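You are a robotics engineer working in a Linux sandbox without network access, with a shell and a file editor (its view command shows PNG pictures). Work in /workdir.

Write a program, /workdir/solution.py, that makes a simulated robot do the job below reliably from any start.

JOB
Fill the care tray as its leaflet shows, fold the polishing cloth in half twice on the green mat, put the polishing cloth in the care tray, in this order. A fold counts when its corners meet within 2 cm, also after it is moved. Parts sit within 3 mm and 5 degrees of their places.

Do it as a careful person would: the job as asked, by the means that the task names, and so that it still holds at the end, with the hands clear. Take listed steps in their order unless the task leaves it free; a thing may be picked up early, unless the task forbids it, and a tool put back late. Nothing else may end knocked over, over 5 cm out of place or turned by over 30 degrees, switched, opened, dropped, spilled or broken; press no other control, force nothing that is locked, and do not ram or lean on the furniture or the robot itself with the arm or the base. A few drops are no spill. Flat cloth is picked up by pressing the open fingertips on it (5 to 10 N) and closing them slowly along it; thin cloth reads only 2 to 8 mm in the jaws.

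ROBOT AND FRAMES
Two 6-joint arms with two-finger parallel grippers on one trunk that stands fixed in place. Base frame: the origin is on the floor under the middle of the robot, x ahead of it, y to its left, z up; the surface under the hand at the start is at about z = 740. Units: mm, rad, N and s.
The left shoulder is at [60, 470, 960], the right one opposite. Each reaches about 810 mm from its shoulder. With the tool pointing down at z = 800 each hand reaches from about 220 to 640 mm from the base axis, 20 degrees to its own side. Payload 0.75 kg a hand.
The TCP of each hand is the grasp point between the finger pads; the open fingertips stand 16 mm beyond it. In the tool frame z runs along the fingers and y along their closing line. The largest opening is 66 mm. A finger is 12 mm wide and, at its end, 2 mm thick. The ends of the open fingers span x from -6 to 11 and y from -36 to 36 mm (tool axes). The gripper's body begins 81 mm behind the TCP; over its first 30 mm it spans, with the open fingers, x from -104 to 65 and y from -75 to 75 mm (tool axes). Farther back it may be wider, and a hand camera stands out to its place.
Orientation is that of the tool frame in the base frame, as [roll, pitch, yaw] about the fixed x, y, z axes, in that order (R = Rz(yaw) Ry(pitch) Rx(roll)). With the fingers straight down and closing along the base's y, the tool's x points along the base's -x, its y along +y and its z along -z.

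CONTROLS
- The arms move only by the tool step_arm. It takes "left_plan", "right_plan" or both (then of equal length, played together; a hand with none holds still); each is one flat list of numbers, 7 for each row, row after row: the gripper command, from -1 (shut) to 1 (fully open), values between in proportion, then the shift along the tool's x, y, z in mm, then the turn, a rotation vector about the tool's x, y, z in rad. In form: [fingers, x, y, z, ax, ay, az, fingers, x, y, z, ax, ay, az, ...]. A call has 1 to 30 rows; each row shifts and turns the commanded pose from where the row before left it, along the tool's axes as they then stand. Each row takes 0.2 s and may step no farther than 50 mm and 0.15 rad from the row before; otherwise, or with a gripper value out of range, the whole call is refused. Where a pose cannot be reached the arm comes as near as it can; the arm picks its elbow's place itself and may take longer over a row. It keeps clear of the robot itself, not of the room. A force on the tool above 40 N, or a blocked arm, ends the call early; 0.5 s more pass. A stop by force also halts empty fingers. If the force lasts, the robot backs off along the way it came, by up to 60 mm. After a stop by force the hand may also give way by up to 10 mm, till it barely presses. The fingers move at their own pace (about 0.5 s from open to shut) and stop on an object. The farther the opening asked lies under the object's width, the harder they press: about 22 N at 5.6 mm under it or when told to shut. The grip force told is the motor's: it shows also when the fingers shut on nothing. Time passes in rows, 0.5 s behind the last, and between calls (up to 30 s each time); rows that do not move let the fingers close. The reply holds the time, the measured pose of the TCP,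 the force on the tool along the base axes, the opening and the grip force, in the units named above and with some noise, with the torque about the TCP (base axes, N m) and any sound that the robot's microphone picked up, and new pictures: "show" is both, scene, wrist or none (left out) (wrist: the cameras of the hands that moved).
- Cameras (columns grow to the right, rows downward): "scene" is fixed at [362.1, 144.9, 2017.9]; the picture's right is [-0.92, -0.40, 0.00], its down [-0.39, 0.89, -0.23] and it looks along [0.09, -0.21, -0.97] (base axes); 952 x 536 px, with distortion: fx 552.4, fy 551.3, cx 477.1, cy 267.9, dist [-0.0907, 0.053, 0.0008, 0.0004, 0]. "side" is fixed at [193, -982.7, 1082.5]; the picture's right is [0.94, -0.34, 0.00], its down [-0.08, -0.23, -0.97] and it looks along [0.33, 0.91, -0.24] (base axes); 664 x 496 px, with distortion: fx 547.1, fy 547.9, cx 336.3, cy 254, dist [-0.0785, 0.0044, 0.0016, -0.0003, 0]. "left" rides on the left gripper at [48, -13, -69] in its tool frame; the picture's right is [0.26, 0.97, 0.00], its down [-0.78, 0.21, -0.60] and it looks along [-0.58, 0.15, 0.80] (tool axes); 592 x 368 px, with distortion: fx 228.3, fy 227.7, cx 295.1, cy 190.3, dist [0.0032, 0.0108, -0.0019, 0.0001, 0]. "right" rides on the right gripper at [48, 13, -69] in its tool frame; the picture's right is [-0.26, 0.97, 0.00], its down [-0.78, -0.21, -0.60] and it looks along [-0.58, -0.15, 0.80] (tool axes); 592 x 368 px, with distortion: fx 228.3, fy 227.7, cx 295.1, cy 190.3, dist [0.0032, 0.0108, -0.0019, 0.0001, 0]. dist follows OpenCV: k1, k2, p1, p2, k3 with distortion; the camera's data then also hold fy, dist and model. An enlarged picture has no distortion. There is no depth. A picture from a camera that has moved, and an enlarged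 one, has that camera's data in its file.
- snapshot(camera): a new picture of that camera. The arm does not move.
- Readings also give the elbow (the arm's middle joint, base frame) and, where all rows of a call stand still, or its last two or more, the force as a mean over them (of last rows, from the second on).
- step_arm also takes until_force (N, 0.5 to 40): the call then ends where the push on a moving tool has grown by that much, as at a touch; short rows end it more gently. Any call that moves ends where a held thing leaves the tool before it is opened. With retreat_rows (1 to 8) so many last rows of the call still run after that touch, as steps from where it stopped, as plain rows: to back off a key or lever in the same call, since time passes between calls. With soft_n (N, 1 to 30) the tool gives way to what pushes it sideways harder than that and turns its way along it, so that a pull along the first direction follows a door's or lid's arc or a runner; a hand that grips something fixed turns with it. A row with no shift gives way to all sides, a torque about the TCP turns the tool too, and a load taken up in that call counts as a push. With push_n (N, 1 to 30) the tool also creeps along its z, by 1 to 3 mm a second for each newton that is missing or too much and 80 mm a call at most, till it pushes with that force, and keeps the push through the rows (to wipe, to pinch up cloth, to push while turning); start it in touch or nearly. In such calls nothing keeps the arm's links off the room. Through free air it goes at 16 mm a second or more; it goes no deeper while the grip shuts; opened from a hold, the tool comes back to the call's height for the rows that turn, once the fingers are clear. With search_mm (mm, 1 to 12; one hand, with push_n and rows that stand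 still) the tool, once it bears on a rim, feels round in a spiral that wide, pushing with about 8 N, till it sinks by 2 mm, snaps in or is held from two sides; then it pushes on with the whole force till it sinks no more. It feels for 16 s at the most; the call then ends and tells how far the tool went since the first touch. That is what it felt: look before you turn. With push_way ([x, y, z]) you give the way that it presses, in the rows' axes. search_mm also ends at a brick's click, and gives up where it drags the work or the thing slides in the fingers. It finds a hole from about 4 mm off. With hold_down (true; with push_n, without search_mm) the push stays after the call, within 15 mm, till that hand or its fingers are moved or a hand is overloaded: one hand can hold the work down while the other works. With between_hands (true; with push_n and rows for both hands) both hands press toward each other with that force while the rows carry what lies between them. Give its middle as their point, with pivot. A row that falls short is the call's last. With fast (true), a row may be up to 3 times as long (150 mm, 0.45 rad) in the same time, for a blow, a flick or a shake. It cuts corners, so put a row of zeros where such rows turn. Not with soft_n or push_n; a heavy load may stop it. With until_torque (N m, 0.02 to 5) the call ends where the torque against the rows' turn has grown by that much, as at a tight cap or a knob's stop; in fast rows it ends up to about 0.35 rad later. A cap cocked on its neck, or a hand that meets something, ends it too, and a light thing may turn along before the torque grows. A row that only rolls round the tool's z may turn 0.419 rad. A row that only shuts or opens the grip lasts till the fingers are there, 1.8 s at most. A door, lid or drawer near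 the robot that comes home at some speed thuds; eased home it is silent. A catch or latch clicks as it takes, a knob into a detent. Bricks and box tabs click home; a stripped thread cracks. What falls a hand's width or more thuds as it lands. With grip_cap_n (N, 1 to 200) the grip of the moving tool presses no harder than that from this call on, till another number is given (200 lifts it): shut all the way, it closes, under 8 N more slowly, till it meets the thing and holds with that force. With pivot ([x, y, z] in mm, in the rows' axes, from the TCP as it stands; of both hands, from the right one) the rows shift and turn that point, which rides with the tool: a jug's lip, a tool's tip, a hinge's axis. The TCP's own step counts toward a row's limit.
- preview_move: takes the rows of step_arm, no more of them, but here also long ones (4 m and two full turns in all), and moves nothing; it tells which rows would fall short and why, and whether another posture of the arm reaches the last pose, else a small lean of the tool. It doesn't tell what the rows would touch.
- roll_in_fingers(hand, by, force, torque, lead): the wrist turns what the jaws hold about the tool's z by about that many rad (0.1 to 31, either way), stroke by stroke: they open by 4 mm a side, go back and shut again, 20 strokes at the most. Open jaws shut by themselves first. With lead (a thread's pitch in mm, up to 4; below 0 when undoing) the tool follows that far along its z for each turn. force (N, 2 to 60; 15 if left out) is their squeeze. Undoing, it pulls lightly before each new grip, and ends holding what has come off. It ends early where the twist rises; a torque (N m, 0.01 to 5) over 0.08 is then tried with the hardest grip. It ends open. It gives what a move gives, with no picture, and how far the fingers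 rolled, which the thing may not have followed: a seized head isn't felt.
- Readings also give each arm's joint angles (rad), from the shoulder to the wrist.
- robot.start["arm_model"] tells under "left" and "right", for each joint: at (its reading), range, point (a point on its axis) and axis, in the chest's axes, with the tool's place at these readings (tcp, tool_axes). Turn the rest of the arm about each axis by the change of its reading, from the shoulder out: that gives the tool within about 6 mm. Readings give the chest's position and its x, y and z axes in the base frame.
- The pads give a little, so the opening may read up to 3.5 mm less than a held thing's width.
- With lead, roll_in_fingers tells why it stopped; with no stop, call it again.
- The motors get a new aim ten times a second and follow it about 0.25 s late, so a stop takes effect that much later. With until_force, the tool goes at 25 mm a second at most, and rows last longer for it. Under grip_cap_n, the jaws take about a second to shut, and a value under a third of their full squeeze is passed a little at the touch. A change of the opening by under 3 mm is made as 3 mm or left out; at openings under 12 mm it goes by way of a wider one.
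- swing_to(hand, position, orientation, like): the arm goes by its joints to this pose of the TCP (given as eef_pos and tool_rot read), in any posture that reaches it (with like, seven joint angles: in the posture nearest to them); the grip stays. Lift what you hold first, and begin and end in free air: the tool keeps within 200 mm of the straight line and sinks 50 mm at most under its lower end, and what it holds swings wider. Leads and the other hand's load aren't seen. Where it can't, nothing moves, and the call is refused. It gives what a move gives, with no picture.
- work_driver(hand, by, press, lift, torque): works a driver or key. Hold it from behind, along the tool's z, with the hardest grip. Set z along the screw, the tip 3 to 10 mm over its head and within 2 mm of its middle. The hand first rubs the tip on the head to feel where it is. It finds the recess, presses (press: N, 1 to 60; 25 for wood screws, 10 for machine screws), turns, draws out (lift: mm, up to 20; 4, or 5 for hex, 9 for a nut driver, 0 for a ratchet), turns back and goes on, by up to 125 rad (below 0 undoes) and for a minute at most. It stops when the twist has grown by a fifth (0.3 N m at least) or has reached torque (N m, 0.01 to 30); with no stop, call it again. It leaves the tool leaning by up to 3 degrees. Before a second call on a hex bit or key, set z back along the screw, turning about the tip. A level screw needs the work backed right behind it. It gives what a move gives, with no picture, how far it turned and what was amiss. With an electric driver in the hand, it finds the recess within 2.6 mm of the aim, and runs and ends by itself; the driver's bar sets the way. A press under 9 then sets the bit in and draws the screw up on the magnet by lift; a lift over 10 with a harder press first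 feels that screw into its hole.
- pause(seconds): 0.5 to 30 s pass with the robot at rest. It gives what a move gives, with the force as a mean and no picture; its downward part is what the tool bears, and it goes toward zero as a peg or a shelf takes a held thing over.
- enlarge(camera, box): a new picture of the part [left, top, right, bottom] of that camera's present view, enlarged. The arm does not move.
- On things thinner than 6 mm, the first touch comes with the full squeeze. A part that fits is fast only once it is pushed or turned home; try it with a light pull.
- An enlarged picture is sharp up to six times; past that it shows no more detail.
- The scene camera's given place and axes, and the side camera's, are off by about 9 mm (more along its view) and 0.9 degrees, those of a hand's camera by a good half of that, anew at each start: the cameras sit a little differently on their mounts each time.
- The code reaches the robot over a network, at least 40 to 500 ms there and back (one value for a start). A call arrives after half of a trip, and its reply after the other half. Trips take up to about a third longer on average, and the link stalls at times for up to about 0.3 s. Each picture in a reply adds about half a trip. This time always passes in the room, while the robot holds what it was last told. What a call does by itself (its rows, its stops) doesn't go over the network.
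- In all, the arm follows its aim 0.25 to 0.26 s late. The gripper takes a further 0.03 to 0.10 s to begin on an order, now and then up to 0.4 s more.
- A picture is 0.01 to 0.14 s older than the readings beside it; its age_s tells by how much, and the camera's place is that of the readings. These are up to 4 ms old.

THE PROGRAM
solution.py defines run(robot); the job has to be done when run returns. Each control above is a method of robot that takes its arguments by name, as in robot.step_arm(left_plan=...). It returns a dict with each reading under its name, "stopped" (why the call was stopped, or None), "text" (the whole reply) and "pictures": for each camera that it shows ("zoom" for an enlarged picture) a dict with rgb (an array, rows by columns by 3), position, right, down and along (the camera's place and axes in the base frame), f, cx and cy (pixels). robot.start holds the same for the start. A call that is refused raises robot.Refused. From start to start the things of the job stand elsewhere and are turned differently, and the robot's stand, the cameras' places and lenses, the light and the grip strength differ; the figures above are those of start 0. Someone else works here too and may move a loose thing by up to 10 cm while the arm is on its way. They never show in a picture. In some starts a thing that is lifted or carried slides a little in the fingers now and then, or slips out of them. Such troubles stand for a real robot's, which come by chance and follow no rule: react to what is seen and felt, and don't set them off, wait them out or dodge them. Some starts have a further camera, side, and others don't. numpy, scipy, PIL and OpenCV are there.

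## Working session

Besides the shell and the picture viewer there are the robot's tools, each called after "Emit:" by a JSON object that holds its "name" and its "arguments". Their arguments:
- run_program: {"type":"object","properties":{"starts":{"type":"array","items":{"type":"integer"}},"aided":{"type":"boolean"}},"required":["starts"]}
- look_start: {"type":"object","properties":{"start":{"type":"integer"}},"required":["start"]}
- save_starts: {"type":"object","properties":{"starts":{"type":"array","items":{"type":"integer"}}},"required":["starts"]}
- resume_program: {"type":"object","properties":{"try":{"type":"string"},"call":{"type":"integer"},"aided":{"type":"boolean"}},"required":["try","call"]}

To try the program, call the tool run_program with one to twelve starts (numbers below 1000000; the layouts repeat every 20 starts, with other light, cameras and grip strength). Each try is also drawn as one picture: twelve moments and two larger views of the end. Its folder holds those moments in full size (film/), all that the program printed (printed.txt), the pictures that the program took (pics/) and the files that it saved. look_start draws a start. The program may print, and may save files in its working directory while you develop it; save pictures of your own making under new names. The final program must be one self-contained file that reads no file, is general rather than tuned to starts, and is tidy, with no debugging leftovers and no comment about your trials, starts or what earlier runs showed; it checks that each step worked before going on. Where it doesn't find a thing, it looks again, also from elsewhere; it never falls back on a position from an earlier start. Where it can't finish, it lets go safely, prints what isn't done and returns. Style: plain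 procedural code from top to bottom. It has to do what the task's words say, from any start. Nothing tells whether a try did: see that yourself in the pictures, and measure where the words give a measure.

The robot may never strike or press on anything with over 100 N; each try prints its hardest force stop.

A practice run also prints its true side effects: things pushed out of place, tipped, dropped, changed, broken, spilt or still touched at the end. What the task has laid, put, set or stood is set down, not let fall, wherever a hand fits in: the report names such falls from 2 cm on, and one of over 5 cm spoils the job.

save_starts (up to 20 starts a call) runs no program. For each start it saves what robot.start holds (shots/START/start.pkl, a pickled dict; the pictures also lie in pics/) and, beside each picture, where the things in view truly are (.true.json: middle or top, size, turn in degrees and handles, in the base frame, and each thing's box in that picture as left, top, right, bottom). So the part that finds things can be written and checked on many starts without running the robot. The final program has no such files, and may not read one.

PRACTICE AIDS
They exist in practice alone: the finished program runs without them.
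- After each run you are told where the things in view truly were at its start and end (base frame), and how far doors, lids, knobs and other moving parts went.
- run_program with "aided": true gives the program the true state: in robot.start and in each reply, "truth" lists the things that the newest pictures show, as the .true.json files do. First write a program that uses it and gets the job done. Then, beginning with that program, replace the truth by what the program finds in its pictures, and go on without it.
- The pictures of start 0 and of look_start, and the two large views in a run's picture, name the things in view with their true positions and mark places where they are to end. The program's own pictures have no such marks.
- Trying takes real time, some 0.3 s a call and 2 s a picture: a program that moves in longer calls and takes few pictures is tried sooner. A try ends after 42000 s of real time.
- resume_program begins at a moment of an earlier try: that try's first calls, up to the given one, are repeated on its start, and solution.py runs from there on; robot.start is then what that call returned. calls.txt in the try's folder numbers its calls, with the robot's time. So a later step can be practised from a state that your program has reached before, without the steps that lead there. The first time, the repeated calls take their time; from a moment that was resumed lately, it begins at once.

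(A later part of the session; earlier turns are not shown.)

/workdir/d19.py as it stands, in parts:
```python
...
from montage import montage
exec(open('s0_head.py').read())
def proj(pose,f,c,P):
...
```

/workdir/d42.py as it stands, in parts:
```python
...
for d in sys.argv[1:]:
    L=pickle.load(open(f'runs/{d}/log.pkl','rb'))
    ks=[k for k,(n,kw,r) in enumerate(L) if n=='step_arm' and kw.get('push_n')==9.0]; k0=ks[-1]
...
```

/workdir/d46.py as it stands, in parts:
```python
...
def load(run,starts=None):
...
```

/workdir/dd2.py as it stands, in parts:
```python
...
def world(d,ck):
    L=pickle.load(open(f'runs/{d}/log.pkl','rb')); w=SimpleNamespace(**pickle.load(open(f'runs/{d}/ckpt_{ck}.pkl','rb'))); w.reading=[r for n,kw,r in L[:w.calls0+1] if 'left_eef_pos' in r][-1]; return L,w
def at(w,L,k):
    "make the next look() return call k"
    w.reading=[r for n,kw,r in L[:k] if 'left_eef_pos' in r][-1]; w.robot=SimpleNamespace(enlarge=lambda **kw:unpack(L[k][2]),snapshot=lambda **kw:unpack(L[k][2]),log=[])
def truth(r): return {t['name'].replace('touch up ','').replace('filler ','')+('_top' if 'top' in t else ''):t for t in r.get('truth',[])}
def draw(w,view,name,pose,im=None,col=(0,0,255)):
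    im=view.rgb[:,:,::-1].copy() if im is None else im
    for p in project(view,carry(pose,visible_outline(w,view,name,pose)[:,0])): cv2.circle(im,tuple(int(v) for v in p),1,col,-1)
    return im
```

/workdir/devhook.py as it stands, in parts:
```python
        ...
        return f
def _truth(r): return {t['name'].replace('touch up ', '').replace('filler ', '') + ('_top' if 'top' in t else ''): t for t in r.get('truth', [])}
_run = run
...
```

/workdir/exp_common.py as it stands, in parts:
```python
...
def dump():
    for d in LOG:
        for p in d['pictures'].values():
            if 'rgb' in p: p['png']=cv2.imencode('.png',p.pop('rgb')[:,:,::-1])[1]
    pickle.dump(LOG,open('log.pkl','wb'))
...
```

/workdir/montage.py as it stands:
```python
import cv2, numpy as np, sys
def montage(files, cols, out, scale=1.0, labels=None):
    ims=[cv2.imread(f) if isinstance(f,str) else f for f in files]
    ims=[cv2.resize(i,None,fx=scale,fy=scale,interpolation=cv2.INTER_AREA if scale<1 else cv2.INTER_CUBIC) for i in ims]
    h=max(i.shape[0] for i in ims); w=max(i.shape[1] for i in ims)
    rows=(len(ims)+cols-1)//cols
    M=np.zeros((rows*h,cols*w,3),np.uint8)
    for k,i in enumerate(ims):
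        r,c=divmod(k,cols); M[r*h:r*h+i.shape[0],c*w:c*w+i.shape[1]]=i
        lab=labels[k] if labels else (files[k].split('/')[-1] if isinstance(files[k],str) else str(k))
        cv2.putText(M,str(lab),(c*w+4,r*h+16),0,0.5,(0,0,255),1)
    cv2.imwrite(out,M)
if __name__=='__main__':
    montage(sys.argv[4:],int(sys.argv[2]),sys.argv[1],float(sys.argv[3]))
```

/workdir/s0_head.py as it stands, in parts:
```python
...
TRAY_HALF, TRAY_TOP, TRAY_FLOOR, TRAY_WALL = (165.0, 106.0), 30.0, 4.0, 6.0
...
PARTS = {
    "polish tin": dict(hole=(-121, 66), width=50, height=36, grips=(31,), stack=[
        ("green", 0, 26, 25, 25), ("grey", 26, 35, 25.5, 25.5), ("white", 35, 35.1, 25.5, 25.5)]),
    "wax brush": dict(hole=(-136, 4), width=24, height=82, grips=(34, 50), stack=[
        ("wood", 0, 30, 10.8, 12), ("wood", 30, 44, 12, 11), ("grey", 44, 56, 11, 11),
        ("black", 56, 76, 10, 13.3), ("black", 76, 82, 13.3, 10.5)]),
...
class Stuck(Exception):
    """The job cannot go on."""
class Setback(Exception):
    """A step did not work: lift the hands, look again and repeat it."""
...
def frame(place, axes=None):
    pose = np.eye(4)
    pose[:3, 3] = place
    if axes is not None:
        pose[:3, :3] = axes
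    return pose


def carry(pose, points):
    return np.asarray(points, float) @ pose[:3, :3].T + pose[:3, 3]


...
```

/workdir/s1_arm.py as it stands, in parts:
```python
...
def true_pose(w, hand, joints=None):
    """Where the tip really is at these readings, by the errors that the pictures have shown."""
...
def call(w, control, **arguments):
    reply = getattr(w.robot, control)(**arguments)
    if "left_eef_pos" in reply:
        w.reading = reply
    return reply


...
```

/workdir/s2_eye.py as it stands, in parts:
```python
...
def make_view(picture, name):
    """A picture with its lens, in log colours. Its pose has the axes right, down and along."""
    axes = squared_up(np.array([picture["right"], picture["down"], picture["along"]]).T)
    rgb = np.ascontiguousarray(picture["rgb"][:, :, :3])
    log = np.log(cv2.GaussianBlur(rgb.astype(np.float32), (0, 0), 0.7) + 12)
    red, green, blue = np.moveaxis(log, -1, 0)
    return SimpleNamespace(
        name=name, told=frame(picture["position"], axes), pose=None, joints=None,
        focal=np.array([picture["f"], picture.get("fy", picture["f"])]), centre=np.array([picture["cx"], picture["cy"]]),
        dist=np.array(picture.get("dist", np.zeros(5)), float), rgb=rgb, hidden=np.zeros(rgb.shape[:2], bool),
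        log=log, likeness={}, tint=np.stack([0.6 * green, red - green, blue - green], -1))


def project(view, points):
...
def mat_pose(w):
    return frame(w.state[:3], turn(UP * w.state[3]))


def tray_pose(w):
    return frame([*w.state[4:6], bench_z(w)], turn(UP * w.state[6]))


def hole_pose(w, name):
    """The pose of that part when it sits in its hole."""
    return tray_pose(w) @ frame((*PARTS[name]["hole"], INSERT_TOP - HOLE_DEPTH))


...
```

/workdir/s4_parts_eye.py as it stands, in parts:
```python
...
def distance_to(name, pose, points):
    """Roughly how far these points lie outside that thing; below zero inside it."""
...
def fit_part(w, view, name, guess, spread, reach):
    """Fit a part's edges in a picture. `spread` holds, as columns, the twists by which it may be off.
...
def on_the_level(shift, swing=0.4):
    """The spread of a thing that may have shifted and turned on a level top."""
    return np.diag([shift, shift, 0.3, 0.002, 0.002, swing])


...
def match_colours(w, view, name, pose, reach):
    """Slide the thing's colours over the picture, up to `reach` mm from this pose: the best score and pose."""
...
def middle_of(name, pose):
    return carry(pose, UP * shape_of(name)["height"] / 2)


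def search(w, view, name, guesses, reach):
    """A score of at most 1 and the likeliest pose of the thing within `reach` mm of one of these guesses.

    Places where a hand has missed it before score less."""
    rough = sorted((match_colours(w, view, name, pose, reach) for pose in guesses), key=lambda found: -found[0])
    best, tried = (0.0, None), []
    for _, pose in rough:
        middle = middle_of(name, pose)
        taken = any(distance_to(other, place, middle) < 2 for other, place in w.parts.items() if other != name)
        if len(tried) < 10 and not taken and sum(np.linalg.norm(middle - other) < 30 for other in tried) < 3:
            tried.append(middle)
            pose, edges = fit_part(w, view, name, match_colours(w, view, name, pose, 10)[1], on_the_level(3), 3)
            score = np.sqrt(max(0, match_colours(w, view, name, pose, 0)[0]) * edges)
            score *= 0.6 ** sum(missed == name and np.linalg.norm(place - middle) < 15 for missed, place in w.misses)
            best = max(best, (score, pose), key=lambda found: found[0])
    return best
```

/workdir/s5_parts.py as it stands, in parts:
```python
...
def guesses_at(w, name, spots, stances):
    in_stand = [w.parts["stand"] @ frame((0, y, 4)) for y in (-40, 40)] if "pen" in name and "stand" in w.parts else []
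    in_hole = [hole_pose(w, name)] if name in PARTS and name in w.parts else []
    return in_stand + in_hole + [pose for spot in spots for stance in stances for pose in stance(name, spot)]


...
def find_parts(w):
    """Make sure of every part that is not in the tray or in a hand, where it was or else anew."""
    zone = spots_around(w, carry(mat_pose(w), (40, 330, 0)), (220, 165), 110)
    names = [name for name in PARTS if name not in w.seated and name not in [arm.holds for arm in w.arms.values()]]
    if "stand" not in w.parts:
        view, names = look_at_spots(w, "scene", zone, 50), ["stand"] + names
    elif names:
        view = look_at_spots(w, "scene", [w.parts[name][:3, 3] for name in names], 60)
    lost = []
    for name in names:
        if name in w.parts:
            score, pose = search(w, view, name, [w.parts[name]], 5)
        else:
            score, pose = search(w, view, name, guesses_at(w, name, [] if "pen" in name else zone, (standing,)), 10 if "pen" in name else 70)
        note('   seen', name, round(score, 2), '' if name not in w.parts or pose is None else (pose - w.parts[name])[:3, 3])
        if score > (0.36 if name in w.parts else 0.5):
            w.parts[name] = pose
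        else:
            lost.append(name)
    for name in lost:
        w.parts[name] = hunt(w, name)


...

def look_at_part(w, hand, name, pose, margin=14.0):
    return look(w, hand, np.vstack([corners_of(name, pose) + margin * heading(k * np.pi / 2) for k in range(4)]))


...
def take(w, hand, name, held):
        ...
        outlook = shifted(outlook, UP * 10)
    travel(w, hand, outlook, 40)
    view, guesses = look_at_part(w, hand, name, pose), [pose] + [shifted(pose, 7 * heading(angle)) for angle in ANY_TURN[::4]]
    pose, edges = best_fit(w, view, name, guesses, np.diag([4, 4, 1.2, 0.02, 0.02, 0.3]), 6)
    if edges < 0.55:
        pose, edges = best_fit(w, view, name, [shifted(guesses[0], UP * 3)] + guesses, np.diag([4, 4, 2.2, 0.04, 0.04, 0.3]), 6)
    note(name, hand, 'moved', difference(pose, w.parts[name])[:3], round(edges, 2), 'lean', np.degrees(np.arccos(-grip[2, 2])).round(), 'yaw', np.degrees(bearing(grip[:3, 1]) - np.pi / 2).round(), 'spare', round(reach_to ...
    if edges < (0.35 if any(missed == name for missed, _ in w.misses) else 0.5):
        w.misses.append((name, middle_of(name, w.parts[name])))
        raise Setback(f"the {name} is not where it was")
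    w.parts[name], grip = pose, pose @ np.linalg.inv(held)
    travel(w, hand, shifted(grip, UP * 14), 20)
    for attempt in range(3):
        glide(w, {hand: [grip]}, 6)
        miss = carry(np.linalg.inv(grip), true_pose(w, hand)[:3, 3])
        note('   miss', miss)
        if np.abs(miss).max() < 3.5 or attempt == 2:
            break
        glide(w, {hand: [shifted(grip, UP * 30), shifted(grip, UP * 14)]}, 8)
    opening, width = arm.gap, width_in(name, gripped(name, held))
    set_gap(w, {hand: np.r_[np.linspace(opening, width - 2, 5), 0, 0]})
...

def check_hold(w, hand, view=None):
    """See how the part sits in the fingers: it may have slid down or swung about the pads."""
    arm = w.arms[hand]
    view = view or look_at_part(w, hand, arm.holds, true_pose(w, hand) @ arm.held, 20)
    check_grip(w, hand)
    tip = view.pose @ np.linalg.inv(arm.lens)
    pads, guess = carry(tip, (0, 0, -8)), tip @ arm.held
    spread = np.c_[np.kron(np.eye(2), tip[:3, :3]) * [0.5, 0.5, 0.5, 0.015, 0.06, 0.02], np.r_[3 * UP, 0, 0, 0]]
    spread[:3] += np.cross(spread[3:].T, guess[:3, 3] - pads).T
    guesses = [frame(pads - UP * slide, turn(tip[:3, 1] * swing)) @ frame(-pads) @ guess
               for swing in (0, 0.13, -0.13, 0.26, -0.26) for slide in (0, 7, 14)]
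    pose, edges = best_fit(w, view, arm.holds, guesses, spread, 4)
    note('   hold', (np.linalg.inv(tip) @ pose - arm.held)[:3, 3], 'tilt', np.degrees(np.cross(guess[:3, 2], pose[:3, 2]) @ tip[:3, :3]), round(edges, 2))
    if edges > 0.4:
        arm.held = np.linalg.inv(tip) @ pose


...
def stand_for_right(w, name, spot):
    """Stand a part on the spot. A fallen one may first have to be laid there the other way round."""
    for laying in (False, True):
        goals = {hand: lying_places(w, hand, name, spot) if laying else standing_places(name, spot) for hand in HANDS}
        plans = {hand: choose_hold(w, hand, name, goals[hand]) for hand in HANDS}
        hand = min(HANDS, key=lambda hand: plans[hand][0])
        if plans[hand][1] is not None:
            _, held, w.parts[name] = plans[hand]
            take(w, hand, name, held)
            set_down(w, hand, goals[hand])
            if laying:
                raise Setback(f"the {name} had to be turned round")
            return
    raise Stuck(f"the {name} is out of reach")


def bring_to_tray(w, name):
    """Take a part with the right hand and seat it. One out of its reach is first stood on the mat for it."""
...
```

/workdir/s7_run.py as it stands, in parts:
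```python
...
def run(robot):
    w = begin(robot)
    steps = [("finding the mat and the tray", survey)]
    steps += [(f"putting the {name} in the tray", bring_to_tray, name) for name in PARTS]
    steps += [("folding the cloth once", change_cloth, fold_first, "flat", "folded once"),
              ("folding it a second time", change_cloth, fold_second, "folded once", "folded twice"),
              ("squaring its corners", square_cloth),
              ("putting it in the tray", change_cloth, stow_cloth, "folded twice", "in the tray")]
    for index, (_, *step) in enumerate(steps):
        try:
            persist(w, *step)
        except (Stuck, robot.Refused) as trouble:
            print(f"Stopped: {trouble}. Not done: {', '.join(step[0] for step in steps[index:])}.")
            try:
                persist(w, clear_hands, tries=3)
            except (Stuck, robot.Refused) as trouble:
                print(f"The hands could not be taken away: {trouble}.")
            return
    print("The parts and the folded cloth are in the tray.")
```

```bash
cd /workdir && grep -n -A22 "^beech stick left" runs/096_start402/notes.txt | cut -c1-170; cat d55.py; sed -n 140,291p s2_eye.py
```

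```text
112:beech stick left moved [ 0.23 -0.84  0.6 ] 0.85 lean 12.0 yaw 22.0 spare 84 room 37.9
113-   miss [-0.82 -1.22 -1.  ]
114-   shut l: p[585.2 295.8 772.2] F[ 1.6 -1.1  4.8] gap 22.8 32.0
115-   hold [-0.63 -0.07  0.46] tilt [-0.07 -0.55  0.02] 0.88
116-   down True [2.01 4.21 0.29] [ 0.67  0.28 -0.  ] l: p[368.3   4.1 776.6] F[-2.3  4.2  0.8] gap 22.8 32.4
117-beech stick right moved [ 0.09  0.49 -0.67] 0.91 lean 12.0 yaw 45.0 spare 82 room 108.0
118-   miss [-1.06 -1.46  0.61]
119-   shut r: p[370.6   4.4 771.4] F[-2.  -2.3  0.7] gap 15.0 33.5
120-   hold [-1.36  0.54  4.53] tilt [-0.96 -3.71  0.2 ] 0.75
121-   holes True [-1.1   0.26 -0.02]
122-   went [-0.63 -0.28  8.8 ] [-0.5, 0.2, 2.3]
123-   more [-0.29 -0.14  8.71] [0.3, 0.2, 2.0]
124-   hold [ 1.81 -0.59 15.53] tilt [ 0.33 -0.6  -0.04] 0.68
125-   holes True [ 0.25 -0.08 -0.  ]
126-   went [ 0.24  0.13 -3.87] [0.2, 0.1, 0.8]
127-   hold [-0.31 -0.05 -1.62] tilt [ 0.09  0.37 -0.02] 0.69
128-   SEAT beech stick [ 0.6  -0.3   7.96] 0.7 0.51
129-checkpoint step7 after call 236
130-   tray [ 0.75 -0.05  0.05]
131-   seen white stick 0.85 [0.03 0.07 0.  ]
132-white stick left moved [ 1.58 -0.62 -1.63] 0.89 lean 12.0 yaw -6.0 spare 245 room 97.3
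133-   miss [0.   0.17 0.44]
134-   shut l: p[362.  211.2 773.7] F[0.2 0.  4.7] gap 22.8 32.5
import glob,re,sys,numpy as np
from collections import defaultdict
S=defaultdict(list); big=[]; W=[]
for d in sorted(sum([glob.glob(f'runs/{r}_*') for r in sys.argv[1:]],[])):
    try: t=open(d+'/notes.txt').read()
    except: continue
    for m in re.finditer(r'^(\w+ \w+) (right|left) moved(.*?)(?=^\w|\Z)',t,re.S|re.M):
        b=m[3]; ev=re.findall(r'(hold|went|more|down|SEAT)[^\[]*\[(.*?)\](.*)',b)
        z=[(k,float(v.split()[2]),r.split()[-1] if k in('hold','SEAT') else '') for k,v,r in ev]
        for k,v,r in z:
            if k=='SEAT': S[m[1]].append((v,float(r)))
        if any(k=='hold' and abs(v)>3 for k,v,r in z) or any(k=='SEAT' and abs(v)>3 for k,v,r in z): big.append(f"{d[5:8]}_{d[-3:]} {m[1]} {m[2][0]} "+' '.join(f'{k[0]}{v:.0f}'+(f'({r})' if r else '') for k,v,r in z))
        last=[v for k,v,r in z if k in('went','more')]
        if last and z[-1][0]=='SEAT': W.append(last[-1])
print('\n'.join(big))
for n,v in S.items(): v=np.array(v); print(n,len(v),'z',np.percentile(v[:,0],[0,10,50,90,100]).round(1),'edges',np.percentile(v[:,1],[0,10,50]).round(2))
print(np.percentile(W,[0,2,10,50,90,100]).round(1))
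    rise = np.nan_to_num(np.linalg.norm(rise, axis=2) if rise.ndim == 3 else rise, nan=-9)
    rows, best = np.arange(len(points)), np.clip(rise.argmax(1), 1, rise.shape[1] - 2)
    before, peak, after = (rise[rows, best + k] for k in (-1, 0, 1))
    visible = (rise[:, rise.shape[1] // 2] > -9) & ((points - view.pose[:3, 3]) @ view.pose[:3, 2] > 20)
    found = (peak > least) & (peak >= np.maximum(before, after)) & (np.minimum(before, after) > -9)
    across = offsets[best + width] + 0.25 * (before - after) / np.minimum(before - 2 * peak + after, -1e-9) * found
    return pixels + across[:, None] * normals, normals, found, visible


def edge_slopes(view, points, normals):
    """How many pixels an edge moves across itself for each mm that its point moves."""
    pixels = project(view, points)
    return np.stack([((project(view, points + 0.1 * axis) - pixels) * normals).sum(1) for axis in np.eye(3)], 1) * 10


def twist_slopes(slopes, points, origin):
    return np.hstack([slopes, np.cross(points - origin, slopes)])


def robust_step(slopes, misses, scale, stiffness, offset):
    """One Gauss-Newton step that gives little weight to large misses, and the new stiffness."""
    weights = 1 / (1 + (misses / scale) ** 2) ** 2 / max(scale, 0.8) ** 2
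    stiffer = stiffness + slopes.T @ (slopes * weights[:, None])
    return np.linalg.solve(stiffer, slopes.T @ (weights * misses) - stiffness @ offset), stiffer


def reaches(first):
    """Search widths in pixels, shrinking from the first one."""
    return [first * 0.6 ** k for k in range(12) if first * 0.6 ** k > 3] + [3, 2]


# ---------------------------------------------------------------- calibration on mat and tray

def bench_z(w):
    return w.state[2]


def mat_pose(w):
    return frame(w.state[:3], turn(UP * w.state[3]))


def tray_pose(w):
    return frame([*w.state[4:6], bench_z(w)], turn(UP * w.state[6]))


def hole_pose(w, name):
    """The pose of that part when it sits in its hole."""
    return tray_pose(w) @ frame((*PARTS[name]["hole"], INSERT_TOP - HOLE_DEPTH))


def hole_outline(name):
    part = PARTS[name]
    middle = np.array([*part["hole"], INSERT_TOP])
    if "box" in part:
        return oblong(middle, np.add(part["box"], CLEARANCE), 6)
    return ring(middle, part["width"] / 2 + CLEARANCE, 12 + round(part["width"] / 2))


def rim_outline(eye):
    """Where the tray's red walls end, for a camera at `eye` in the tray's frame."""
    foot, top = (oblong(UP * height, TRAY_HALF, 30) for height in (0, TRAY_TOP))
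    inner = oblong(UP * TRAY_TOP, np.subtract(TRAY_HALF, TRAY_WALL), 30) * [[1], [1], [-1]]
    facing = ((eye - top[:, 0]) * top[:, 2]).sum(1) < 0
    return np.vstack([foot[facing], inner[facing], top[~facing]])


def landmark_edges(w, view, kind, reach):
    """The found edges of the mat, the tray's rim or its empty holes: points, pixels, normals, number in sight."""
    red, green, blue = np.moveaxis(view.log, -1, 0)
    if kind == "mat":
        outline = carry_outline(mat_pose(w), oblong(UP * MAT_TOP, MAT_HALF, 60))
        outline = outline[unit(view.pose[:3, 3] - outline[:, 0])[:, 2] > 0.42]
        shade = np.where(red - blue > 0.25, np.float32(np.nan), green - 0.3 * red - 0.7 * blue)
    elif kind == "rim":
        outline = carry_outline(tray_pose(w), rim_outline(carry(np.linalg.inv(tray_pose(w)), view.pose[:3, 3])))
        shade = red - green
    else:
        outline = carry_outline(tray_pose(w), np.vstack([hole_outline(name) for name in PARTS if name not in w.seated]))
        shade = -(red + green) / 2
    pixels, normals, found, visible = find_edges(view, shade, outline, reach, 0.05)
    return outline[found, 0], pixels[found], normals[found], visible.sum()


def calibrate(w, view, kinds, reach, blur=1.0):
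    """Refine the unknowns on a picture that is sharp to `blur` pixels. Keeps them as they were if its edges do not fit."""
    before, stiffness = w.state.copy(), np.linalg.inv(w.spread)
    for width in blur * np.array(reaches(reach / blur)):
        edges = [landmark_edges(w, view, kind, width) for kind in kinds]
        local = [carry(np.linalg.inv(mat_pose(w) if kind == "mat" else tray_pose(w)), found[0])
                 for kind, found in zip(kinds, edges)]
        for scale in (width, width / 2, width / 3):
            rows, misses = [], []
            for kind, own, (_, pixels, normals, _) in zip(kinds, local, edges):
                pose = mat_pose(w) if kind == "mat" else tray_pose(w)
                points = carry(pose, own)
                slopes, row = edge_slopes(view, points, normals), np.zeros((len(points), UNKNOWNS))
                row[:, [0, 1, 2, 3] if kind == "mat" else [4, 5, 2, 6]] = \
                    twist_slopes(slopes, points, pose[:3, 3])[:, [0, 1, 2, 5]]
                if view.name == "scene":
                    row[:, SCENE] = -twist_slopes(slopes, points, view.pose[:3, 3])
                else:
                    tip = (view.pose @ np.linalg.inv(w.arms[view.name].lens))[:3, 3]
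                    row[:, ARM[view.name]] = -twist_slopes(slopes, points, tip) @ error_twists(w, view.name, view.joints)
                rows.append(row)
                misses.append(((pixels - project(view, points)) * normals).sum(1))
            misses = np.concatenate(misses)
            step, stiffer = robust_step(np.vstack(rows), misses, scale, stiffness, w.state - before)
            w.state = w.state + step
            place_view(w, view)
    good, visible = (np.abs(misses) < 0.9 * blur).sum(), sum(found[3] for found in edges)
    if good < 12 or good < 0.5 * visible:
        w.state = before
        place_view(w, view)
        return False
    w.spread = np.linalg.inv(stiffer)
    w.parts.update({name: hole_pose(w, name) for name in w.seated})
    return True


def find_lens(w, hand):
    """Find where the hand's camera sits from the open fingertips, seen against a bright ground."""
    arm, outline = w.arms[hand], []
    for side in (1, -1):
        y = w.reading[hand + "_finger_gap"] / 2
        outline += [straight((5, y * side, 0), (-5, y * side, 0), (0, 0.3 * side, -1), 14),
                    straight((5, (y + 1.8) * side, 0), (7.6, (y + 7.6) * side, -13), (-1, 0, 0), 14),
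                    straight((-5, y * side, 0), (-9.8, (y + 1.4) * side, -13), (0, side, 0), 14)]
    outline, told = np.vstack(outline), arm.lens
    view = look(w, hand, carry(true_pose(w, hand), [(x, y, 0) for x in (-28, 28) for y in (-58, 58)]))
    view.hidden[:] = False
    view.pose = told
    shade = np.exp(view.log[..., 0]) / -255
    shifts = np.mgrid[-21:22:1.5, -21:22:1.5, -21:22:1.5].reshape(3, -1).T
    inward = unit(np.cross(outline[:, 0] - told[:3, 3], outline[:, 1]))
    inward *= 1.2 * np.sign((inward * outline[:, 2]).sum(1))[:, None]
    contrast = np.nan_to_num(sample(shade, project(view, outline[:, 0] + inward - shifts[:, None]))
                             - sample(shade, project(view, outline[:, 0] - inward - shifts[:, None])))
    view.pose = shifted(told, shifts[np.minimum(contrast, 0.3).sum(1).argmax()])
    stiffness = np.diag(1 / np.r_[[7.0] * 3, np.radians([0.35] * 3)] ** 2)
    for width in reaches(9):
        pixels, normals, found, _ = find_edges(view, shade, outline, width, 0.08)
        points, pixels, normals = outline[found, 0], pixels[found], normals[found]
        for scale in (width, width / 2):
            misses = ((pixels - project(view, points)) * normals).sum(1)
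            slopes = -twist_slopes(edge_slopes(view, points, normals), points, view.pose[:3, 3])
            view.pose = nudged(view.pose, robust_step(slopes, misses, scale, stiffness, difference(view.pose, told))[0])
    if (np.abs(misses) < 1).sum() < 0.7 * len(outline):
        return False
    arm.lens = view.pose
    return True
```

```bash
cd /workdir && cp s4_parts_eye.py old_s4_096.txt && cp s5_parts.py old_s5_096.txt && cp s6_cloth.py old_s6_096.txt && python3 - <<'E'
s=open('s4_parts_eye.py').read()
a=s.index('def search(')
s=s[:a]+'''def is_possible(w, view, name, pose):
    """Whether the thing would be in this picture there, and neither in the tray's wall nor in another thing."""
    middle = middle_of(name, pose)
    local = carry(np.linalg.inv(tray_pose(w)), middle)
    in_wall = -TRAY_WALL - 4 < (np.abs(local[:2]) - TRAY_HALF).max() < 4 and local[2] < TRAY_TOP + 4
    in_view = (np.abs(project(view, middle) / view.rgb.shape[1::-1] - 0.5) < 0.8).all()
    return in_view and not in_wall and all(distance_to(other, place, middle) > 2 for other, place in w.parts.items() if other != name)


def search(w, view, name, guesses, reach):
    """A score of at most 1 and the likeliest pose of the thing within `reach` mm of one of these guesses.

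    A pen's colour may not stand out from its stand, so there its edges suffice. Places where a hand has missed the thing score less."""
    in_stand = [w.parts["stand"] @ frame((0, y, 4)) for y in (-40, 40)] if "pen" in name and "stand" in w.parts else []
    in_view = [pose for pose in guesses if (np.abs(project(view, middle_of(name, pose)) / view.rgb.shape[1::-1] - 0.5) < 0.8).all()]
    rough = sorted((match_colours(w, view, name, pose, reach) for pose in in_view), key=lambda found: -found[0])
    best, tried = (0.0, None), []
    for least, pose in [(0.4, pose) for pose in in_stand] + [(0.0, pose) for _, pose in rough]:
        middle = middle_of(name, pose)
        if len(tried) < 10 and is_possible(w, view, name, pose) and sum(np.linalg.norm(middle - other) < 30 for other in tried) < 3:
            tried.append(middle)
            pose, edges = fit_part(w, view, name, pose if least else match_colours(w, view, name, pose, 10)[1], on_the_level(3), 3)
            score = np.sqrt(max(least, match_colours(w, view, name, pose, 0)[0]) * edges) * is_possible(w, view, name, pose)
            score *= 0.6 ** sum(missed == name and np.linalg.norm(place - middle) < 15 for missed, place in w.misses)
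            best = max(best, (score, pose), key=lambda found: found[0])
    return best


'''
s=s.replace('''def is_possible(w, view, name, pose):
    """Whether the thing would be in this picture there, and neither in the tray's wall nor in another thing."""
''','''def in_view(view, name, pose):
    return (np.abs(project(view, middle_of(name, pose)) / view.rgb.shape[1::-1] - 0.5) < 0.8).all()


def is_possible(w, name, pose):
    """Whether the thing could be there: neither in the tray's wall nor in another thing."""
''').replace('''    in_view = (np.abs(project(view, middle) / view.rgb.shape[1::-1] - 0.5) < 0.8).all()
    return in_view and not in_wall and''','''    return not in_wall and''').replace('''    in_view = [pose for pose in guesses if (np.abs(project(view, middle_of(name, pose)) / view.rgb.shape[1::-1] - 0.5) < 0.8).all()]
    rough = sorted((match_colours(w, view, name, pose, reach) for pose in in_view), key=lambda found: -found[0])
''','''    rough = sorted((match_colours(w, view, name, pose, reach) for pose in guesses if in_view(view, name, pose)), key=lambda found: -found[0])
''').replace('[(0.4, pose) for pose in in_stand]','[(0.4, pose) for pose in in_stand if in_view(view, name, pose)]').replace('is_possible(w, view, name, pose)','is_possible(w, name, pose)')
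open('s4_parts_eye.py','w').write(s)
s=open('s5_parts.py').read()
s=s.replace('''    in_stand = [w.parts["stand"] @ frame((0, y, 4)) for y in (-40, 40)] if "pen" in name and "stand" in w.parts else []
    in_hole = [hole_pose(w, name)] if name in PARTS and name in w.parts else []
    return in_stand + in_hole +''','''    in_hole = [hole_pose(w, name)] if name in PARTS and name in w.parts else []
    return in_hole +''')
s=s.replace("names = [name for name in PARTS if name not in w.seated and","names = [name for name in reversed(PARTS) if name not in w.seated and")
s=s.replace('''guesses_at(w, name, [] if "pen" in name else zone, (standing,)), 10 if "pen" in name else 70)''','''guesses_at(w, name, [] if "pen" in name else zone, (standing,)), 70)''')
s=s.replace('''if score > (0.36 if name in w.parts else 0.5):''','''if score > (0.36 if name in w.parts or "pen" in name else 0.5):''')
s=s.replace('''    raise Stuck(f"the {name} is out of reach")


def bring''','''    w.misses.append((name, middle_of(name, w.parts[name])))
    raise Setback(f"the {name} seems to be out of reach")


def bring''')
open('s5_parts.py','w').write(s)
E
cat > d59.py <<'E'
import dd2,os
from dd2 import *
from multiprocessing import Pool
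def one(d):
    L,w=world(d,'step1'); out=[]
    ks=[i for i in range(w.calls0+1,len(L)) if L[i][2].get('pictures') and L[i][0]=='enlarge'][:4]
    at(w,L,ks[1]); dd2.note=lambda *a:out.append(f'{a[2]:.2f}') if a[0]=='   seen' else None
    dd2.hunt=lambda w,n: out.append('HUNT '+n) or np.eye(4)
    find_parts(w)
    T=truth(L[ks[1]][2]); e=''
    if T:
        m=truth(L[0][2])['green mat_top']['top']; P=lambda p: carry(mat_pose(w),np.array(p,float)-m+[0,0,2])
        e=[round(float(np.linalg.norm((P(T[n]['centre'])-middle_of(n,w.parts[n]))[:2]))) for n in PARTS if n in T]
    return d+' '+' '.join(out)+f' {e}'
ds=[os.path.basename(os.path.dirname(f)) for f in sorted(glob.glob('runs/096*/ckpt_step1.pkl')+glob.glob('runs/082*/ckpt_step1.pkl'))]
for r in Pool(2).map(one,ds): print(r)
E
timeout 550 python3 d59.py
```

```text
082_start160 0.73 0.75 0.78 0.83 0.69 0.79 0.67 0.74 [1, 0, 1, 1, 0, 1, 0]
082_start161 0.59 0.84 0.81 0.71 0.75 0.70 0.74 0.80 [2, 1, 1, 0, 1, 1, 2]
082_start163 0.75 0.81 0.82 0.76 0.59 0.71 0.81 0.81 [1, 2, 1, 1, 1, 1, 0]
082_start164 0.76 0.91 0.57 0.84 0.65 0.77 0.74 0.57 [2, 3, 1, 1, 1, 1, 1]
082_start167 0.75 0.85 0.85 0.85 0.69 0.74 0.70 0.76 [1, 4, 1, 1, 1, 1, 1]
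082_start168 0.69 0.88 0.85 0.76 0.67 0.65 0.80 0.78 [0, 1, 1, 1, 0, 1, 2]
082_start170 0.79 0.70 0.86 0.85 0.45 0.77 0.76 0.76 [1, 3, 3, 1, 1, 1, 2]
082_start171 0.75 0.88 0.85 0.80 0.69 0.75 0.79 0.77 [2, 2, 2, 0, 1, 1, 1]
082_start172 0.76 0.84 0.71 0.82 0.73 0.74 0.80 0.84 [1, 3, 1, 0, 1, 2, 1]
082_start173 0.71 0.85 0.80 0.86 0.65 0.69 0.79 0.80 [1, 1, 2, 1, 0, 1, 1]
082_start175 0.68 0.87 0.78 0.78 0.67 0.68 0.69 0.84 [1, 2, 2, 1, 1, 1, 2]
082_start179 0.74 0.88 0.81 0.85 0.71 0.71 0.73 0.81 [1, 2, 1, 1, 1, 1, 0]
096_start400 0.73 0.76 0.80 0.83 0.66 0.80 0.74 0.72 [1, 2, 0, 1, 0, 0, 0]
096_start401 0.66 0.79 0.80 0.75 0.56 0.70 0.67 0.68 [1, 1, 1, 1, 0, 1, 1]
096_start402 0.74 0.87 0.81 0.88 0.51 0.88 0.73 0.69 [1, 1, 1, 2, 1, 2, 1]
096_start403 0.75 0.87 0.83 0.86 0.69 0.79 0.82 0.78 [0, 2, 1, 1, 1, 2, 1]
096_start404 0.77 0.92 0.62 0.84 0.68 0.80 0.73 0.72 [1, 2, 1, 1, 1, 1, 1]
096_start405 0.76 0.89 0.84 0.80 0.67 0.69 0.81 0.64 [2, 1, 1, 0, 1, 1, 2]
096_start406 0.70 0.95 0.85 0.74 0.50 0.76 0.81 0.77 [2, 1, 1, 1, 0, 1, 1]
096_start407 0.72 0.78 0.66 0.80 0.54 0.80 0.75 0.81 [3, 3, 3, 2, 3, 3, 1]
096_start408 0.77 0.88 0.85 0.82 0.76 0.71 0.78 0.78 [0, 2, 2, 1, 1, 1, 3]
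096_start409 0.69 0.78 0.84 0.72 0.55 0.76 0.71 0.83 [2, 1, 2, 1, 1, 3, 2]
096_start410 0.73 0.75 0.80 0.85 0.59 0.81 0.73 0.82 [2, 2, 1, 1, 1, 2, 2]
096_start411 0.74 0.86 0.92 0.84 0.52 0.83 0.78 0.72 [3, 2, 3, 1, 2, 1, 1]
```

```bash
cd /workdir && cat d54.py; python3 - <<'E'
import pickle
L=pickle.load(open('/workdir/runs/096_start402/log.pkl','rb'))
for k in range(215,238):
    n,kw,r=L[k]; print(k,n,kw.get('camera',''),kw.get('until_force',''),r.get('right_eef_pos'),r.get('right_finger_gap'),(r.get('stopped') or '')[:40], [(t['centre']) for t in r.get('truth',[]) if t['name'].endswith('beech stick') or t['name']=='beech filler stick'] if r.get('pictures') else '')
E
```

```text
import pickle,sys,cv2,numpy as np
from montage import montage
L=pickle.load(open(f'runs/{sys.argv[1]}/log.pkl','rb')); ims=[]
a,b=int(sys.argv[2]),int(sys.argv[3])
for k in range(a,b+1):
    n,kw,r=L[k]
    for c,p in r['pictures'].items():
        im=cv2.resize(cv2.imdecode(p['png'],1),(420,260),interpolation=cv2.INTER_AREA); cv2.putText(im,f"call {k} {kw.get('camera')}",(30,14),0,.5,(0,0,255),1); ims.append(im)
    if len(sys.argv)>4 and n=='step_arm': print(k,[round(x) for x in r['right_eef_pos']],r['right_force'],r['right_finger_gap'],(r['stopped'] or '')[:60], r['text'][r['text'].find('sound'):][:60] if 'sound' in r['text'] else '')
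montage(ims,3,'v/a.png')
215 step_arm   [262.5, -576.9, 1005.1] 23.5  
216 step_arm   [262.6, -576.9, 1005.1] 23.5  
217 step_arm   [262.6, -577.0, 1005.2] 23.5  
218 step_arm   [357.8, -5.4, 836.0] 32.5  
219 enlarge right  None None  [[367.0, 4.0, 773.0]]
220 step_arm   [369.5, 4.9, 810.9] 32.5  
221 step_arm   [372.9, 2.3, 793.8] 32.5  
222 step_arm   [372.7, 0.4, 789.4] 15.0  
223 step_arm   [349.6, -345.3, 833.9] 14.8  
224 enlarge right  None None  [[349.0, -348.0, 818.0]]
225 step_arm   [346.6, -352.5, 825.0] 14.8  
226 step_arm  3.5 [344.8, -356.2, 805.9] 14.8 stopped in row 10 (right hand): the forc 
227 step_arm  5 [345.0, -356.1, 805.8] 14.8 stopped in row 4 (right hand): the force 
228 step_arm   [347.6, -355.1, 837.9] 14.8  
229 step_arm   [342.4, -339.5, 835.0] 14.8  
230 enlarge right  None None  [[342.0, -343.0, 821.0]]
231 step_arm   [347.0, -351.9, 840.7] 14.8  
232 step_arm  3.5 [345.2, -356.0, 808.8] 14.8  
233 enlarge right  None None  [[344.0, -359.0, 795.0]]
234 step_arm   [344.6, -356.4, 807.6] 23.9  
235 step_arm   [346.5, -356.2, 842.9] 23.9  
236 enlarge right  None None  [[346.0, -342.0, 776.0]]
237 step_arm   [261.0, -574.7, 1007.0] 23.9  
```

```bash
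cd /workdir && python3 - <<'E'
import pickle,cv2,numpy as np
L=pickle.load(open('/workdir/runs/096_start402/log.pkl','rb'))
ims=[cv2.imdecode(L[k][2]['pictures']['zoom']['png'],1) for k in (224,230,233,236)]
print(ims[0].shape)
cv2.imwrite('v/a.png',np.vstack([np.hstack(ims[:2]),np.hstack(ims[2:])]))
E
```

```text
(373, 592, 3)
```

View /workdir/v/a.png

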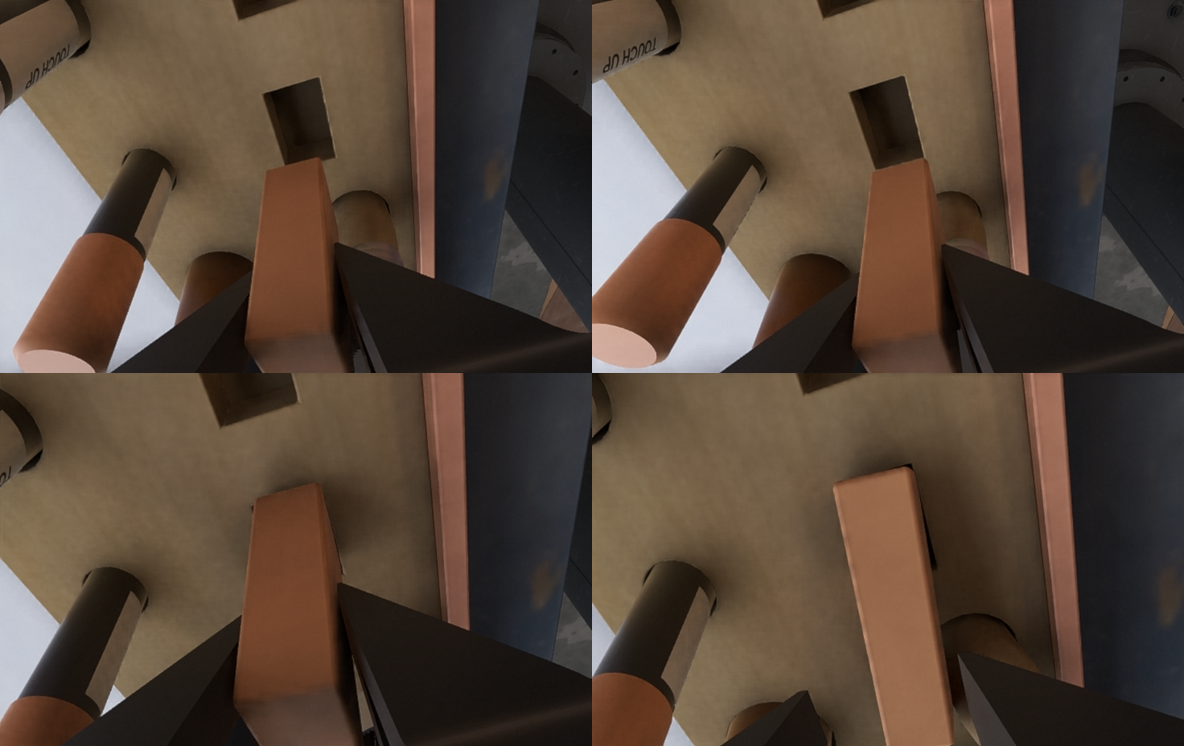

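```bash
cd /workdir && cat > d60.py <<'E'
import pickle,sys,os,glob,copy,numpy as np,cv2
from multiprocessing import Pool
def one(d):
    src=''.join(open(f).read() for f in ['s0_head.py','s1_arm.py','s2_eye.py','s3_survey.py','old_s4_096.txt','old_s5_096.txt'])
    G={'note':lambda *a:None,'_state':lambda *a:''}; exec(src,G); g=G['SimpleNamespace'](**G)
    L=pickle.load(open(f'runs/{d}/log.pkl','rb')); out=[]
    def unpack(r): r=dict(r); r['pictures']={c:dict(p,rgb=cv2.imdecode(p['png'],1)[:,:,::-1]) for c,p in r['pictures'].items()}; return r
    class R:
        log=[]
        def __getattr__(s,name):
            def f(**kw):
                s.k+=1; assert L[s.k][0]==name,(s.k,name,L[s.k][0]); return unpack(L[s.k][2])
            return f
    truth=lambda r:{t['name'].replace('touch up ','').replace('filler ','')+('_top' if 'top' in t else ''):t for t in r.get('truth',[])}
    m=truth(L[0][2])['green mat_top']['top']
    def keep(w,kind,hand,name,view):
        t=truth(L[w.robot.k][2]).get(name); D=copy.deepcopy({k:v for k,v in vars(w).items() if k not in('robot','lenses','reading')})
        out.append(dict(d=d,k=w.robot.k,kind=kind,hand=hand,name=name,w=D,reading={k:v for k,v in w.reading.items() if k not in('pictures','truth')},pic=L[w.robot.k][2]['pictures']['zoom'],pose=view.pose.copy(),joints=view.joints,hidden=np.packbits(view.hidden),t=t,
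            true=None if t is None else g.carry(g.mat_pose(w),np.array(t['centre'],float)-m+[0,0,2])))
    ch,lap=G['check_hold'],G['look_at_part']
    def check_hold(w,hand,view=None):
        arm=w.arms[hand]; kind='hole' if view else 'hold'
        view=view or lap(w,hand,arm.holds,g.true_pose(w,hand)@arm.held,20); keep(w,kind,hand,arm.holds,view); ch(w,hand,view); out[-1]['old']=arm.held.copy()
    def look_at_part(w,hand,name,pose,margin=14.0):
        v=lap(w,hand,name,pose,margin); keep(w,sys._getframe(1).f_code.co_name,hand,name,v); return v
    G['check_hold'],G['look_at_part']=check_hold,look_at_part
    for i,name in enumerate(G['PARTS'],1):
        if not os.path.exists(f'runs/{d}/ckpt_step{i+1}.pkl'): break
        w=G['SimpleNamespace'](**pickle.load(open(f'runs/{d}/ckpt_step{i}.pkl','rb'))); w.robot=R(); w.robot.k=w.calls0
        w.reading=[r for n,kw,r in L[:w.calls0+1] if 'left_eef_pos' in r][-1]
        try: G['bring_to_tray'](w,name)
        except Exception as e: print(d,name,repr(e)[:80])
    return out
ds=[os.path.basename(f) for f in sorted(glob.glob('runs/096_*'))]
S=sum(Pool(2).map(one,ds,1),[]); pickle.dump(S,open('v/holds.pkl','wb')); print(len(S)); print([s['t'] for s in S if s['kind']=='hole'][-1])
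E
timeout 570 python3 d60.py
```

```text
096_start405 oil bottle Setback('the oil bottle did not go into its hole')
096_start407 beech pen Stuck('the beech pen is out of reach')
096_start411 beech pen Stuck('the beech pen is out of reach')
473
{'name': 'oil bottle', 'centre': [410.0, -293.0, 831.0], 'size': [32.0, 32.0, 88.0], 'yaw': 80.0, 'tilt': 1, 'foot_top_z': [786.0, 875.0]}
```

```bash
cd /workdir && cat > dh.py <<'E'
import dd2
from dd2 import *
from collections import defaultdict
from multiprocessing import Pool
import copy
dd2.note=lambda *a:None
S=pickle.load(open('v/holds.pkl','rb'))
def setup(s):
    w=SimpleNamespace(**copy.deepcopy(s['w'])); w.reading=s['reading']
    v=make_view(dict(s['pic'],rgb=cv2.imdecode(s['pic']['png'],1)[:,:,::-1]),s['hand']); v.pose=s['pose'].copy(); v.joints=s['joints']
    v.hidden=np.unpackbits(s['hidden'])[:v.hidden.size].reshape(v.hidden.shape)>0
    return w,v
def err(s,w,v,held):
    return middle_of(s['name'],v.pose@np.linalg.inv(w.arms[s['hand']].lens)@held)-s['true']
def table(rows):
    D=defaultdict(list)
    for s,e in rows: D[(s['name'],s['kind'])].append(e)
    for k in sorted(D):
        e=np.array(D[k]); print(k,len(e),'z',np.percentile(e[:,2],[0,10,50,90,100]).round(1),'xy max',np.linalg.norm(e[:,:2],axis=1).max().round(1))
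E
cat > d61.py <<'E'
from dh import *
rows=[];pri=[]
for s in S:
    if 'old' in s and s['true'] is not None:
        w,v=setup(s); rows.append((s,err(s,w,v,s['old']))); pri.append((s,err(s,w,v,w.arms[s['hand']].held)))
print('fitted'); table(rows); print('prior'); table(pri)
for (s,e),(_,p) in zip(rows,pri):
    if abs(e[2])>3.5 or abs(p[2])>3.5: print(s['d'][-3:],s['k'],s['name'],s['kind'],s['hand'],'prior',p.round(1),'fit',e.round(1),'tilt',s['t'].get('tilt'))
E
python3 d61.py
```

```text
fitted
('beech pen', 'hold') 20 z [-2.8 -0.9  0.   1.3  1.7] xy max 2.6
('beech pen', 'hole') 13 z [-1.1 -0.8 -0.2  1.1  1.3] xy max 2.7
('beech stick', 'hold') 20 z [-21.2  -1.6  -0.5   0.5   2. ] xy max 2.8
('beech stick', 'hole') 11 z [-22.5  -5.6  -1.7  -0.4   0.7] xy max 3.3
('oil bottle', 'hold') 24 z [-7.2 -1.5  0.3  1.2  1.9] xy max 3.9
('oil bottle', 'hole') 19 z [-3.5 -1.9  0.1  7.4  8.1] xy max 3.1
('polish tin', 'hold') 24 z [-3.9 -1.6 -1.  -0.   0.8] xy max 2.5
('polish tin', 'hole') 12 z [-3.3 -0.7 -0.2  0.4  0.4] xy max 2.6
('wax brush', 'hold') 24 z [-6.5 -1.1 -0.1  1.7  3.3] xy max 3.8
('wax brush', 'hole') 12 z [-0.4 -0.1  0.7  1.5  3.1] xy max 3.4
('white pen', 'hold') 20 z [-3.2 -0.9  0.2  1.5  2.1] xy max 2.6
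('white pen', 'hole') 14 z [-1.8 -1.   0.1  1.   1.2] xy max 3.2
('white stick', 'hold') 20 z [-1.5 -1.2 -0.1  1.3  1.5] xy max 2.8
('white stick', 'hole') 13 z [-4.  -3.4 -1.7  1.   1.6] xy max 2.6
prior
('beech pen', 'hold') 20 z [-1.5 -1.2 -0.5  1.1  1.7] xy max 2.6
('beech pen', 'hole') 13 z [-1.5 -1.1 -0.4  0.6  1.2] xy max 2.9
('beech stick', 'hold') 20 z [-22.9  -3.3  -1.    1.1   2.7] xy max 2.6
('beech stick', 'hole') 11 z [-6.9 -1.6 -0.2  1.7  6.2] xy max 3.2
('oil bottle', 'hold') 24 z [-4.7 -2.8 -0.8  1.2  8. ] xy max 2.8
('oil bottle', 'hole') 19 z [-0.7 -0.4  1.4  7.2  7.6] xy max 3.1
('polish tin', 'hold') 24 z [-5.2 -2.  -1.2 -0.1  5.5] xy max 2.4
('polish tin', 'hole') 12 z [-1.4 -0.9  0.1  3.3  3.5] xy max 2.5
('wax brush', 'hold') 24 z [-6.9 -1.4 -0.2  1.3  4.3] xy max 3.6
('wax brush', 'hole') 12 z [-1.2  0.2  1.   1.7  2.3] xy max 3.2
('white pen', 'hold') 20 z [-2.1 -1.6 -0.1  1.4  1.6] xy max 2.6
('white pen', 'hole') 14 z [-2.6 -1.2  0.   0.8  3.2] xy max 3.1
('white stick', 'hold') 20 z [-3.9 -2.7  0.1  1.3  5.3] xy max 2.5
('white stick', 'hole') 13 z [-3.9 -3.3  0.1  1.8  2.8] xy max 2.4
401 105 wax brush hold right prior [-1.  -0.5 -0.3] fit [ 1.7 -0.8 -6.5] tilt 0
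402 89 wax brush hold left prior [-1.4  1.8  4.3] fit [-1.3  1.4  3.3] tilt 2
402 137 oil bottle hold right prior [-0.9  0.8 -3.3] fit [-0.6  0.2 -3.7] tilt 1
402 224 beech stick hole right prior [-1.3  2.5 -1.3] fit [-1.3  2.8 -5.6] tilt 2
402 230 beech stick hole right prior [-0.5  2.5 -6.9] fit [  0.2   2.6 -22.5] tilt 3
402 233 beech stick hold right prior [  0.4   2.5 -22.9] fit [  0.4   2.8 -21.2] tilt 3
403 134 oil bottle hold right prior [ 1.9 -0.5 -4.7] fit [ 1.6 -0.7 -7.2] tilt 2
405 76 polish tin hold right prior [ 0.4  1.1 -5.2] fit [-0.4  0.3 -3.9] tilt 11
405 131 oil bottle hole right prior [0.7 0.6 1.4] fit [0.9 0.2 7.6] tilt 1
405 137 oil bottle hole right prior [1.4 0.3 5.8] fit [1.5 0.5 6.1] tilt 10
405 143 oil bottle hole right prior [1.7 0.  6.4] fit [2.2 0.6 8.1] tilt 13
405 149 oil bottle hole right prior [1.4 0.6 7.6] fit [1.5 0.7 7.1] tilt 12
405 155 oil bottle hole right prior [1.4 0.3 7.1] fit [1.5 0.3 6.8] tilt 14
405 161 oil bottle hole right prior [ 1.1 -0.   7. ] fit [1.2 0.  7.1] tilt 14
405 167 oil bottle hole right prior [1.9 0.7 7.4] fit [2.  0.8 7.4] tilt 15
405 173 oil bottle hole right prior [2.1 0.8 7.2] fit [2.2 0.9 7.2] tilt 15
405 179 oil bottle hold right prior [1.4 1.5 8. ] fit [ 3.3  2.1 -0.4] tilt 15
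405 352 beech stick hole right prior [-0.6  1.2  6.2] fit [-0.3  1.3 -1.9] tilt 2
405 387 white stick hole right prior [-0.3  0.3 -3.9] fit [-0.3  0.1 -4. ] tilt 3
405 397 white stick hold right prior [-0.1  0.2 -3.9] fit [ 0.2  0.8 -1.1] tilt 1
406 89 wax brush hold left prior [-0.5 -0.9 -6.9] fit [-0.4 -0.4 -5.4] tilt 1
406 219 beech stick hole right prior [ 0.1 -1.9  1.6] fit [-0.1 -1.4 -5. ] tilt 1
406 236 white stick hold left prior [-0.4 -1.   5.3] fit [-0.6 -0.9  1.5] tilt 1
408 221 beech stick hold right prior [-1.1 -0.3 -4.4] fit [-1.5 -0.9 -1.5] tilt 1
410 60 polish tin hold left prior [-0.4  0.   5.5] fit [-0.1 -0.1  0.8] tilt 0
410 72 polish tin hole right prior [-1.1 -0.   3.5] fit [-1.  -0.4 -0.2] tilt 0
```

```bash
cd /workdir && cat > d62.py <<'E'
from dh import *
ims=[]
for a in sys.argv[1:]:
    d,k=a.split('/'); s=[s for s in S if s['d'].endswith(d) and s['k']==int(k)][0]; w,v=setup(s); tip=v.pose@np.linalg.inv(w.arms[s['hand']].lens)
    im=draw(w,v,s['name'],tip@w.arms[s['hand']].held,col=(0,255,0)); im=draw(w,v,s['name'],tip@s['old'],im); cv2.putText(im,a,(5,14),0,.5,(255,255,255),1)
    ims.append(cv2.resize(im,(592,370)))
    p,q=tip@w.arms[s['hand']].held,tip@s['old']; print(a,'swing',np.degrees(np.cross(p[:3,2],q[:3,2])@tip[:3,:3]),'lean',np.degrees(np.arcsin(w.arms[s['hand']].held[0,2])).round(),'grip',(-w.arms[s['hand']].held[:3,3]@w.arms[s['hand']].held[:3,2]).round())
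while len(ims)%3: ims.append(ims[0]*0)
cv2.imwrite('v/a.png',np.vstack([np.hstack(ims[i:i+3]) for i in range(0,len(ims),3)]))
E
python3 d62.py 401/105 403/134 405/131 406/219 406/89 402/224
```

```text
401/105 swing [-0.07 12.26  0.31] lean -11.0 grip 21.0
403/134 swing [-1.07 12.99  0.25] lean -12.0 grip 38.0
405/131 swing [ 1.12 -8.37 -0.23] lean -12.0 grip 35.0
406/219 swing [ 0.67 -0.02 -0.14] lean -12.0 grip 29.0
406/89 swing [-0.69 -4.85  0.15] lean -12.0 grip 28.0
402/224 swing [-0.96 -3.71  0.2 ] lean -12.0 grip 29.0
```

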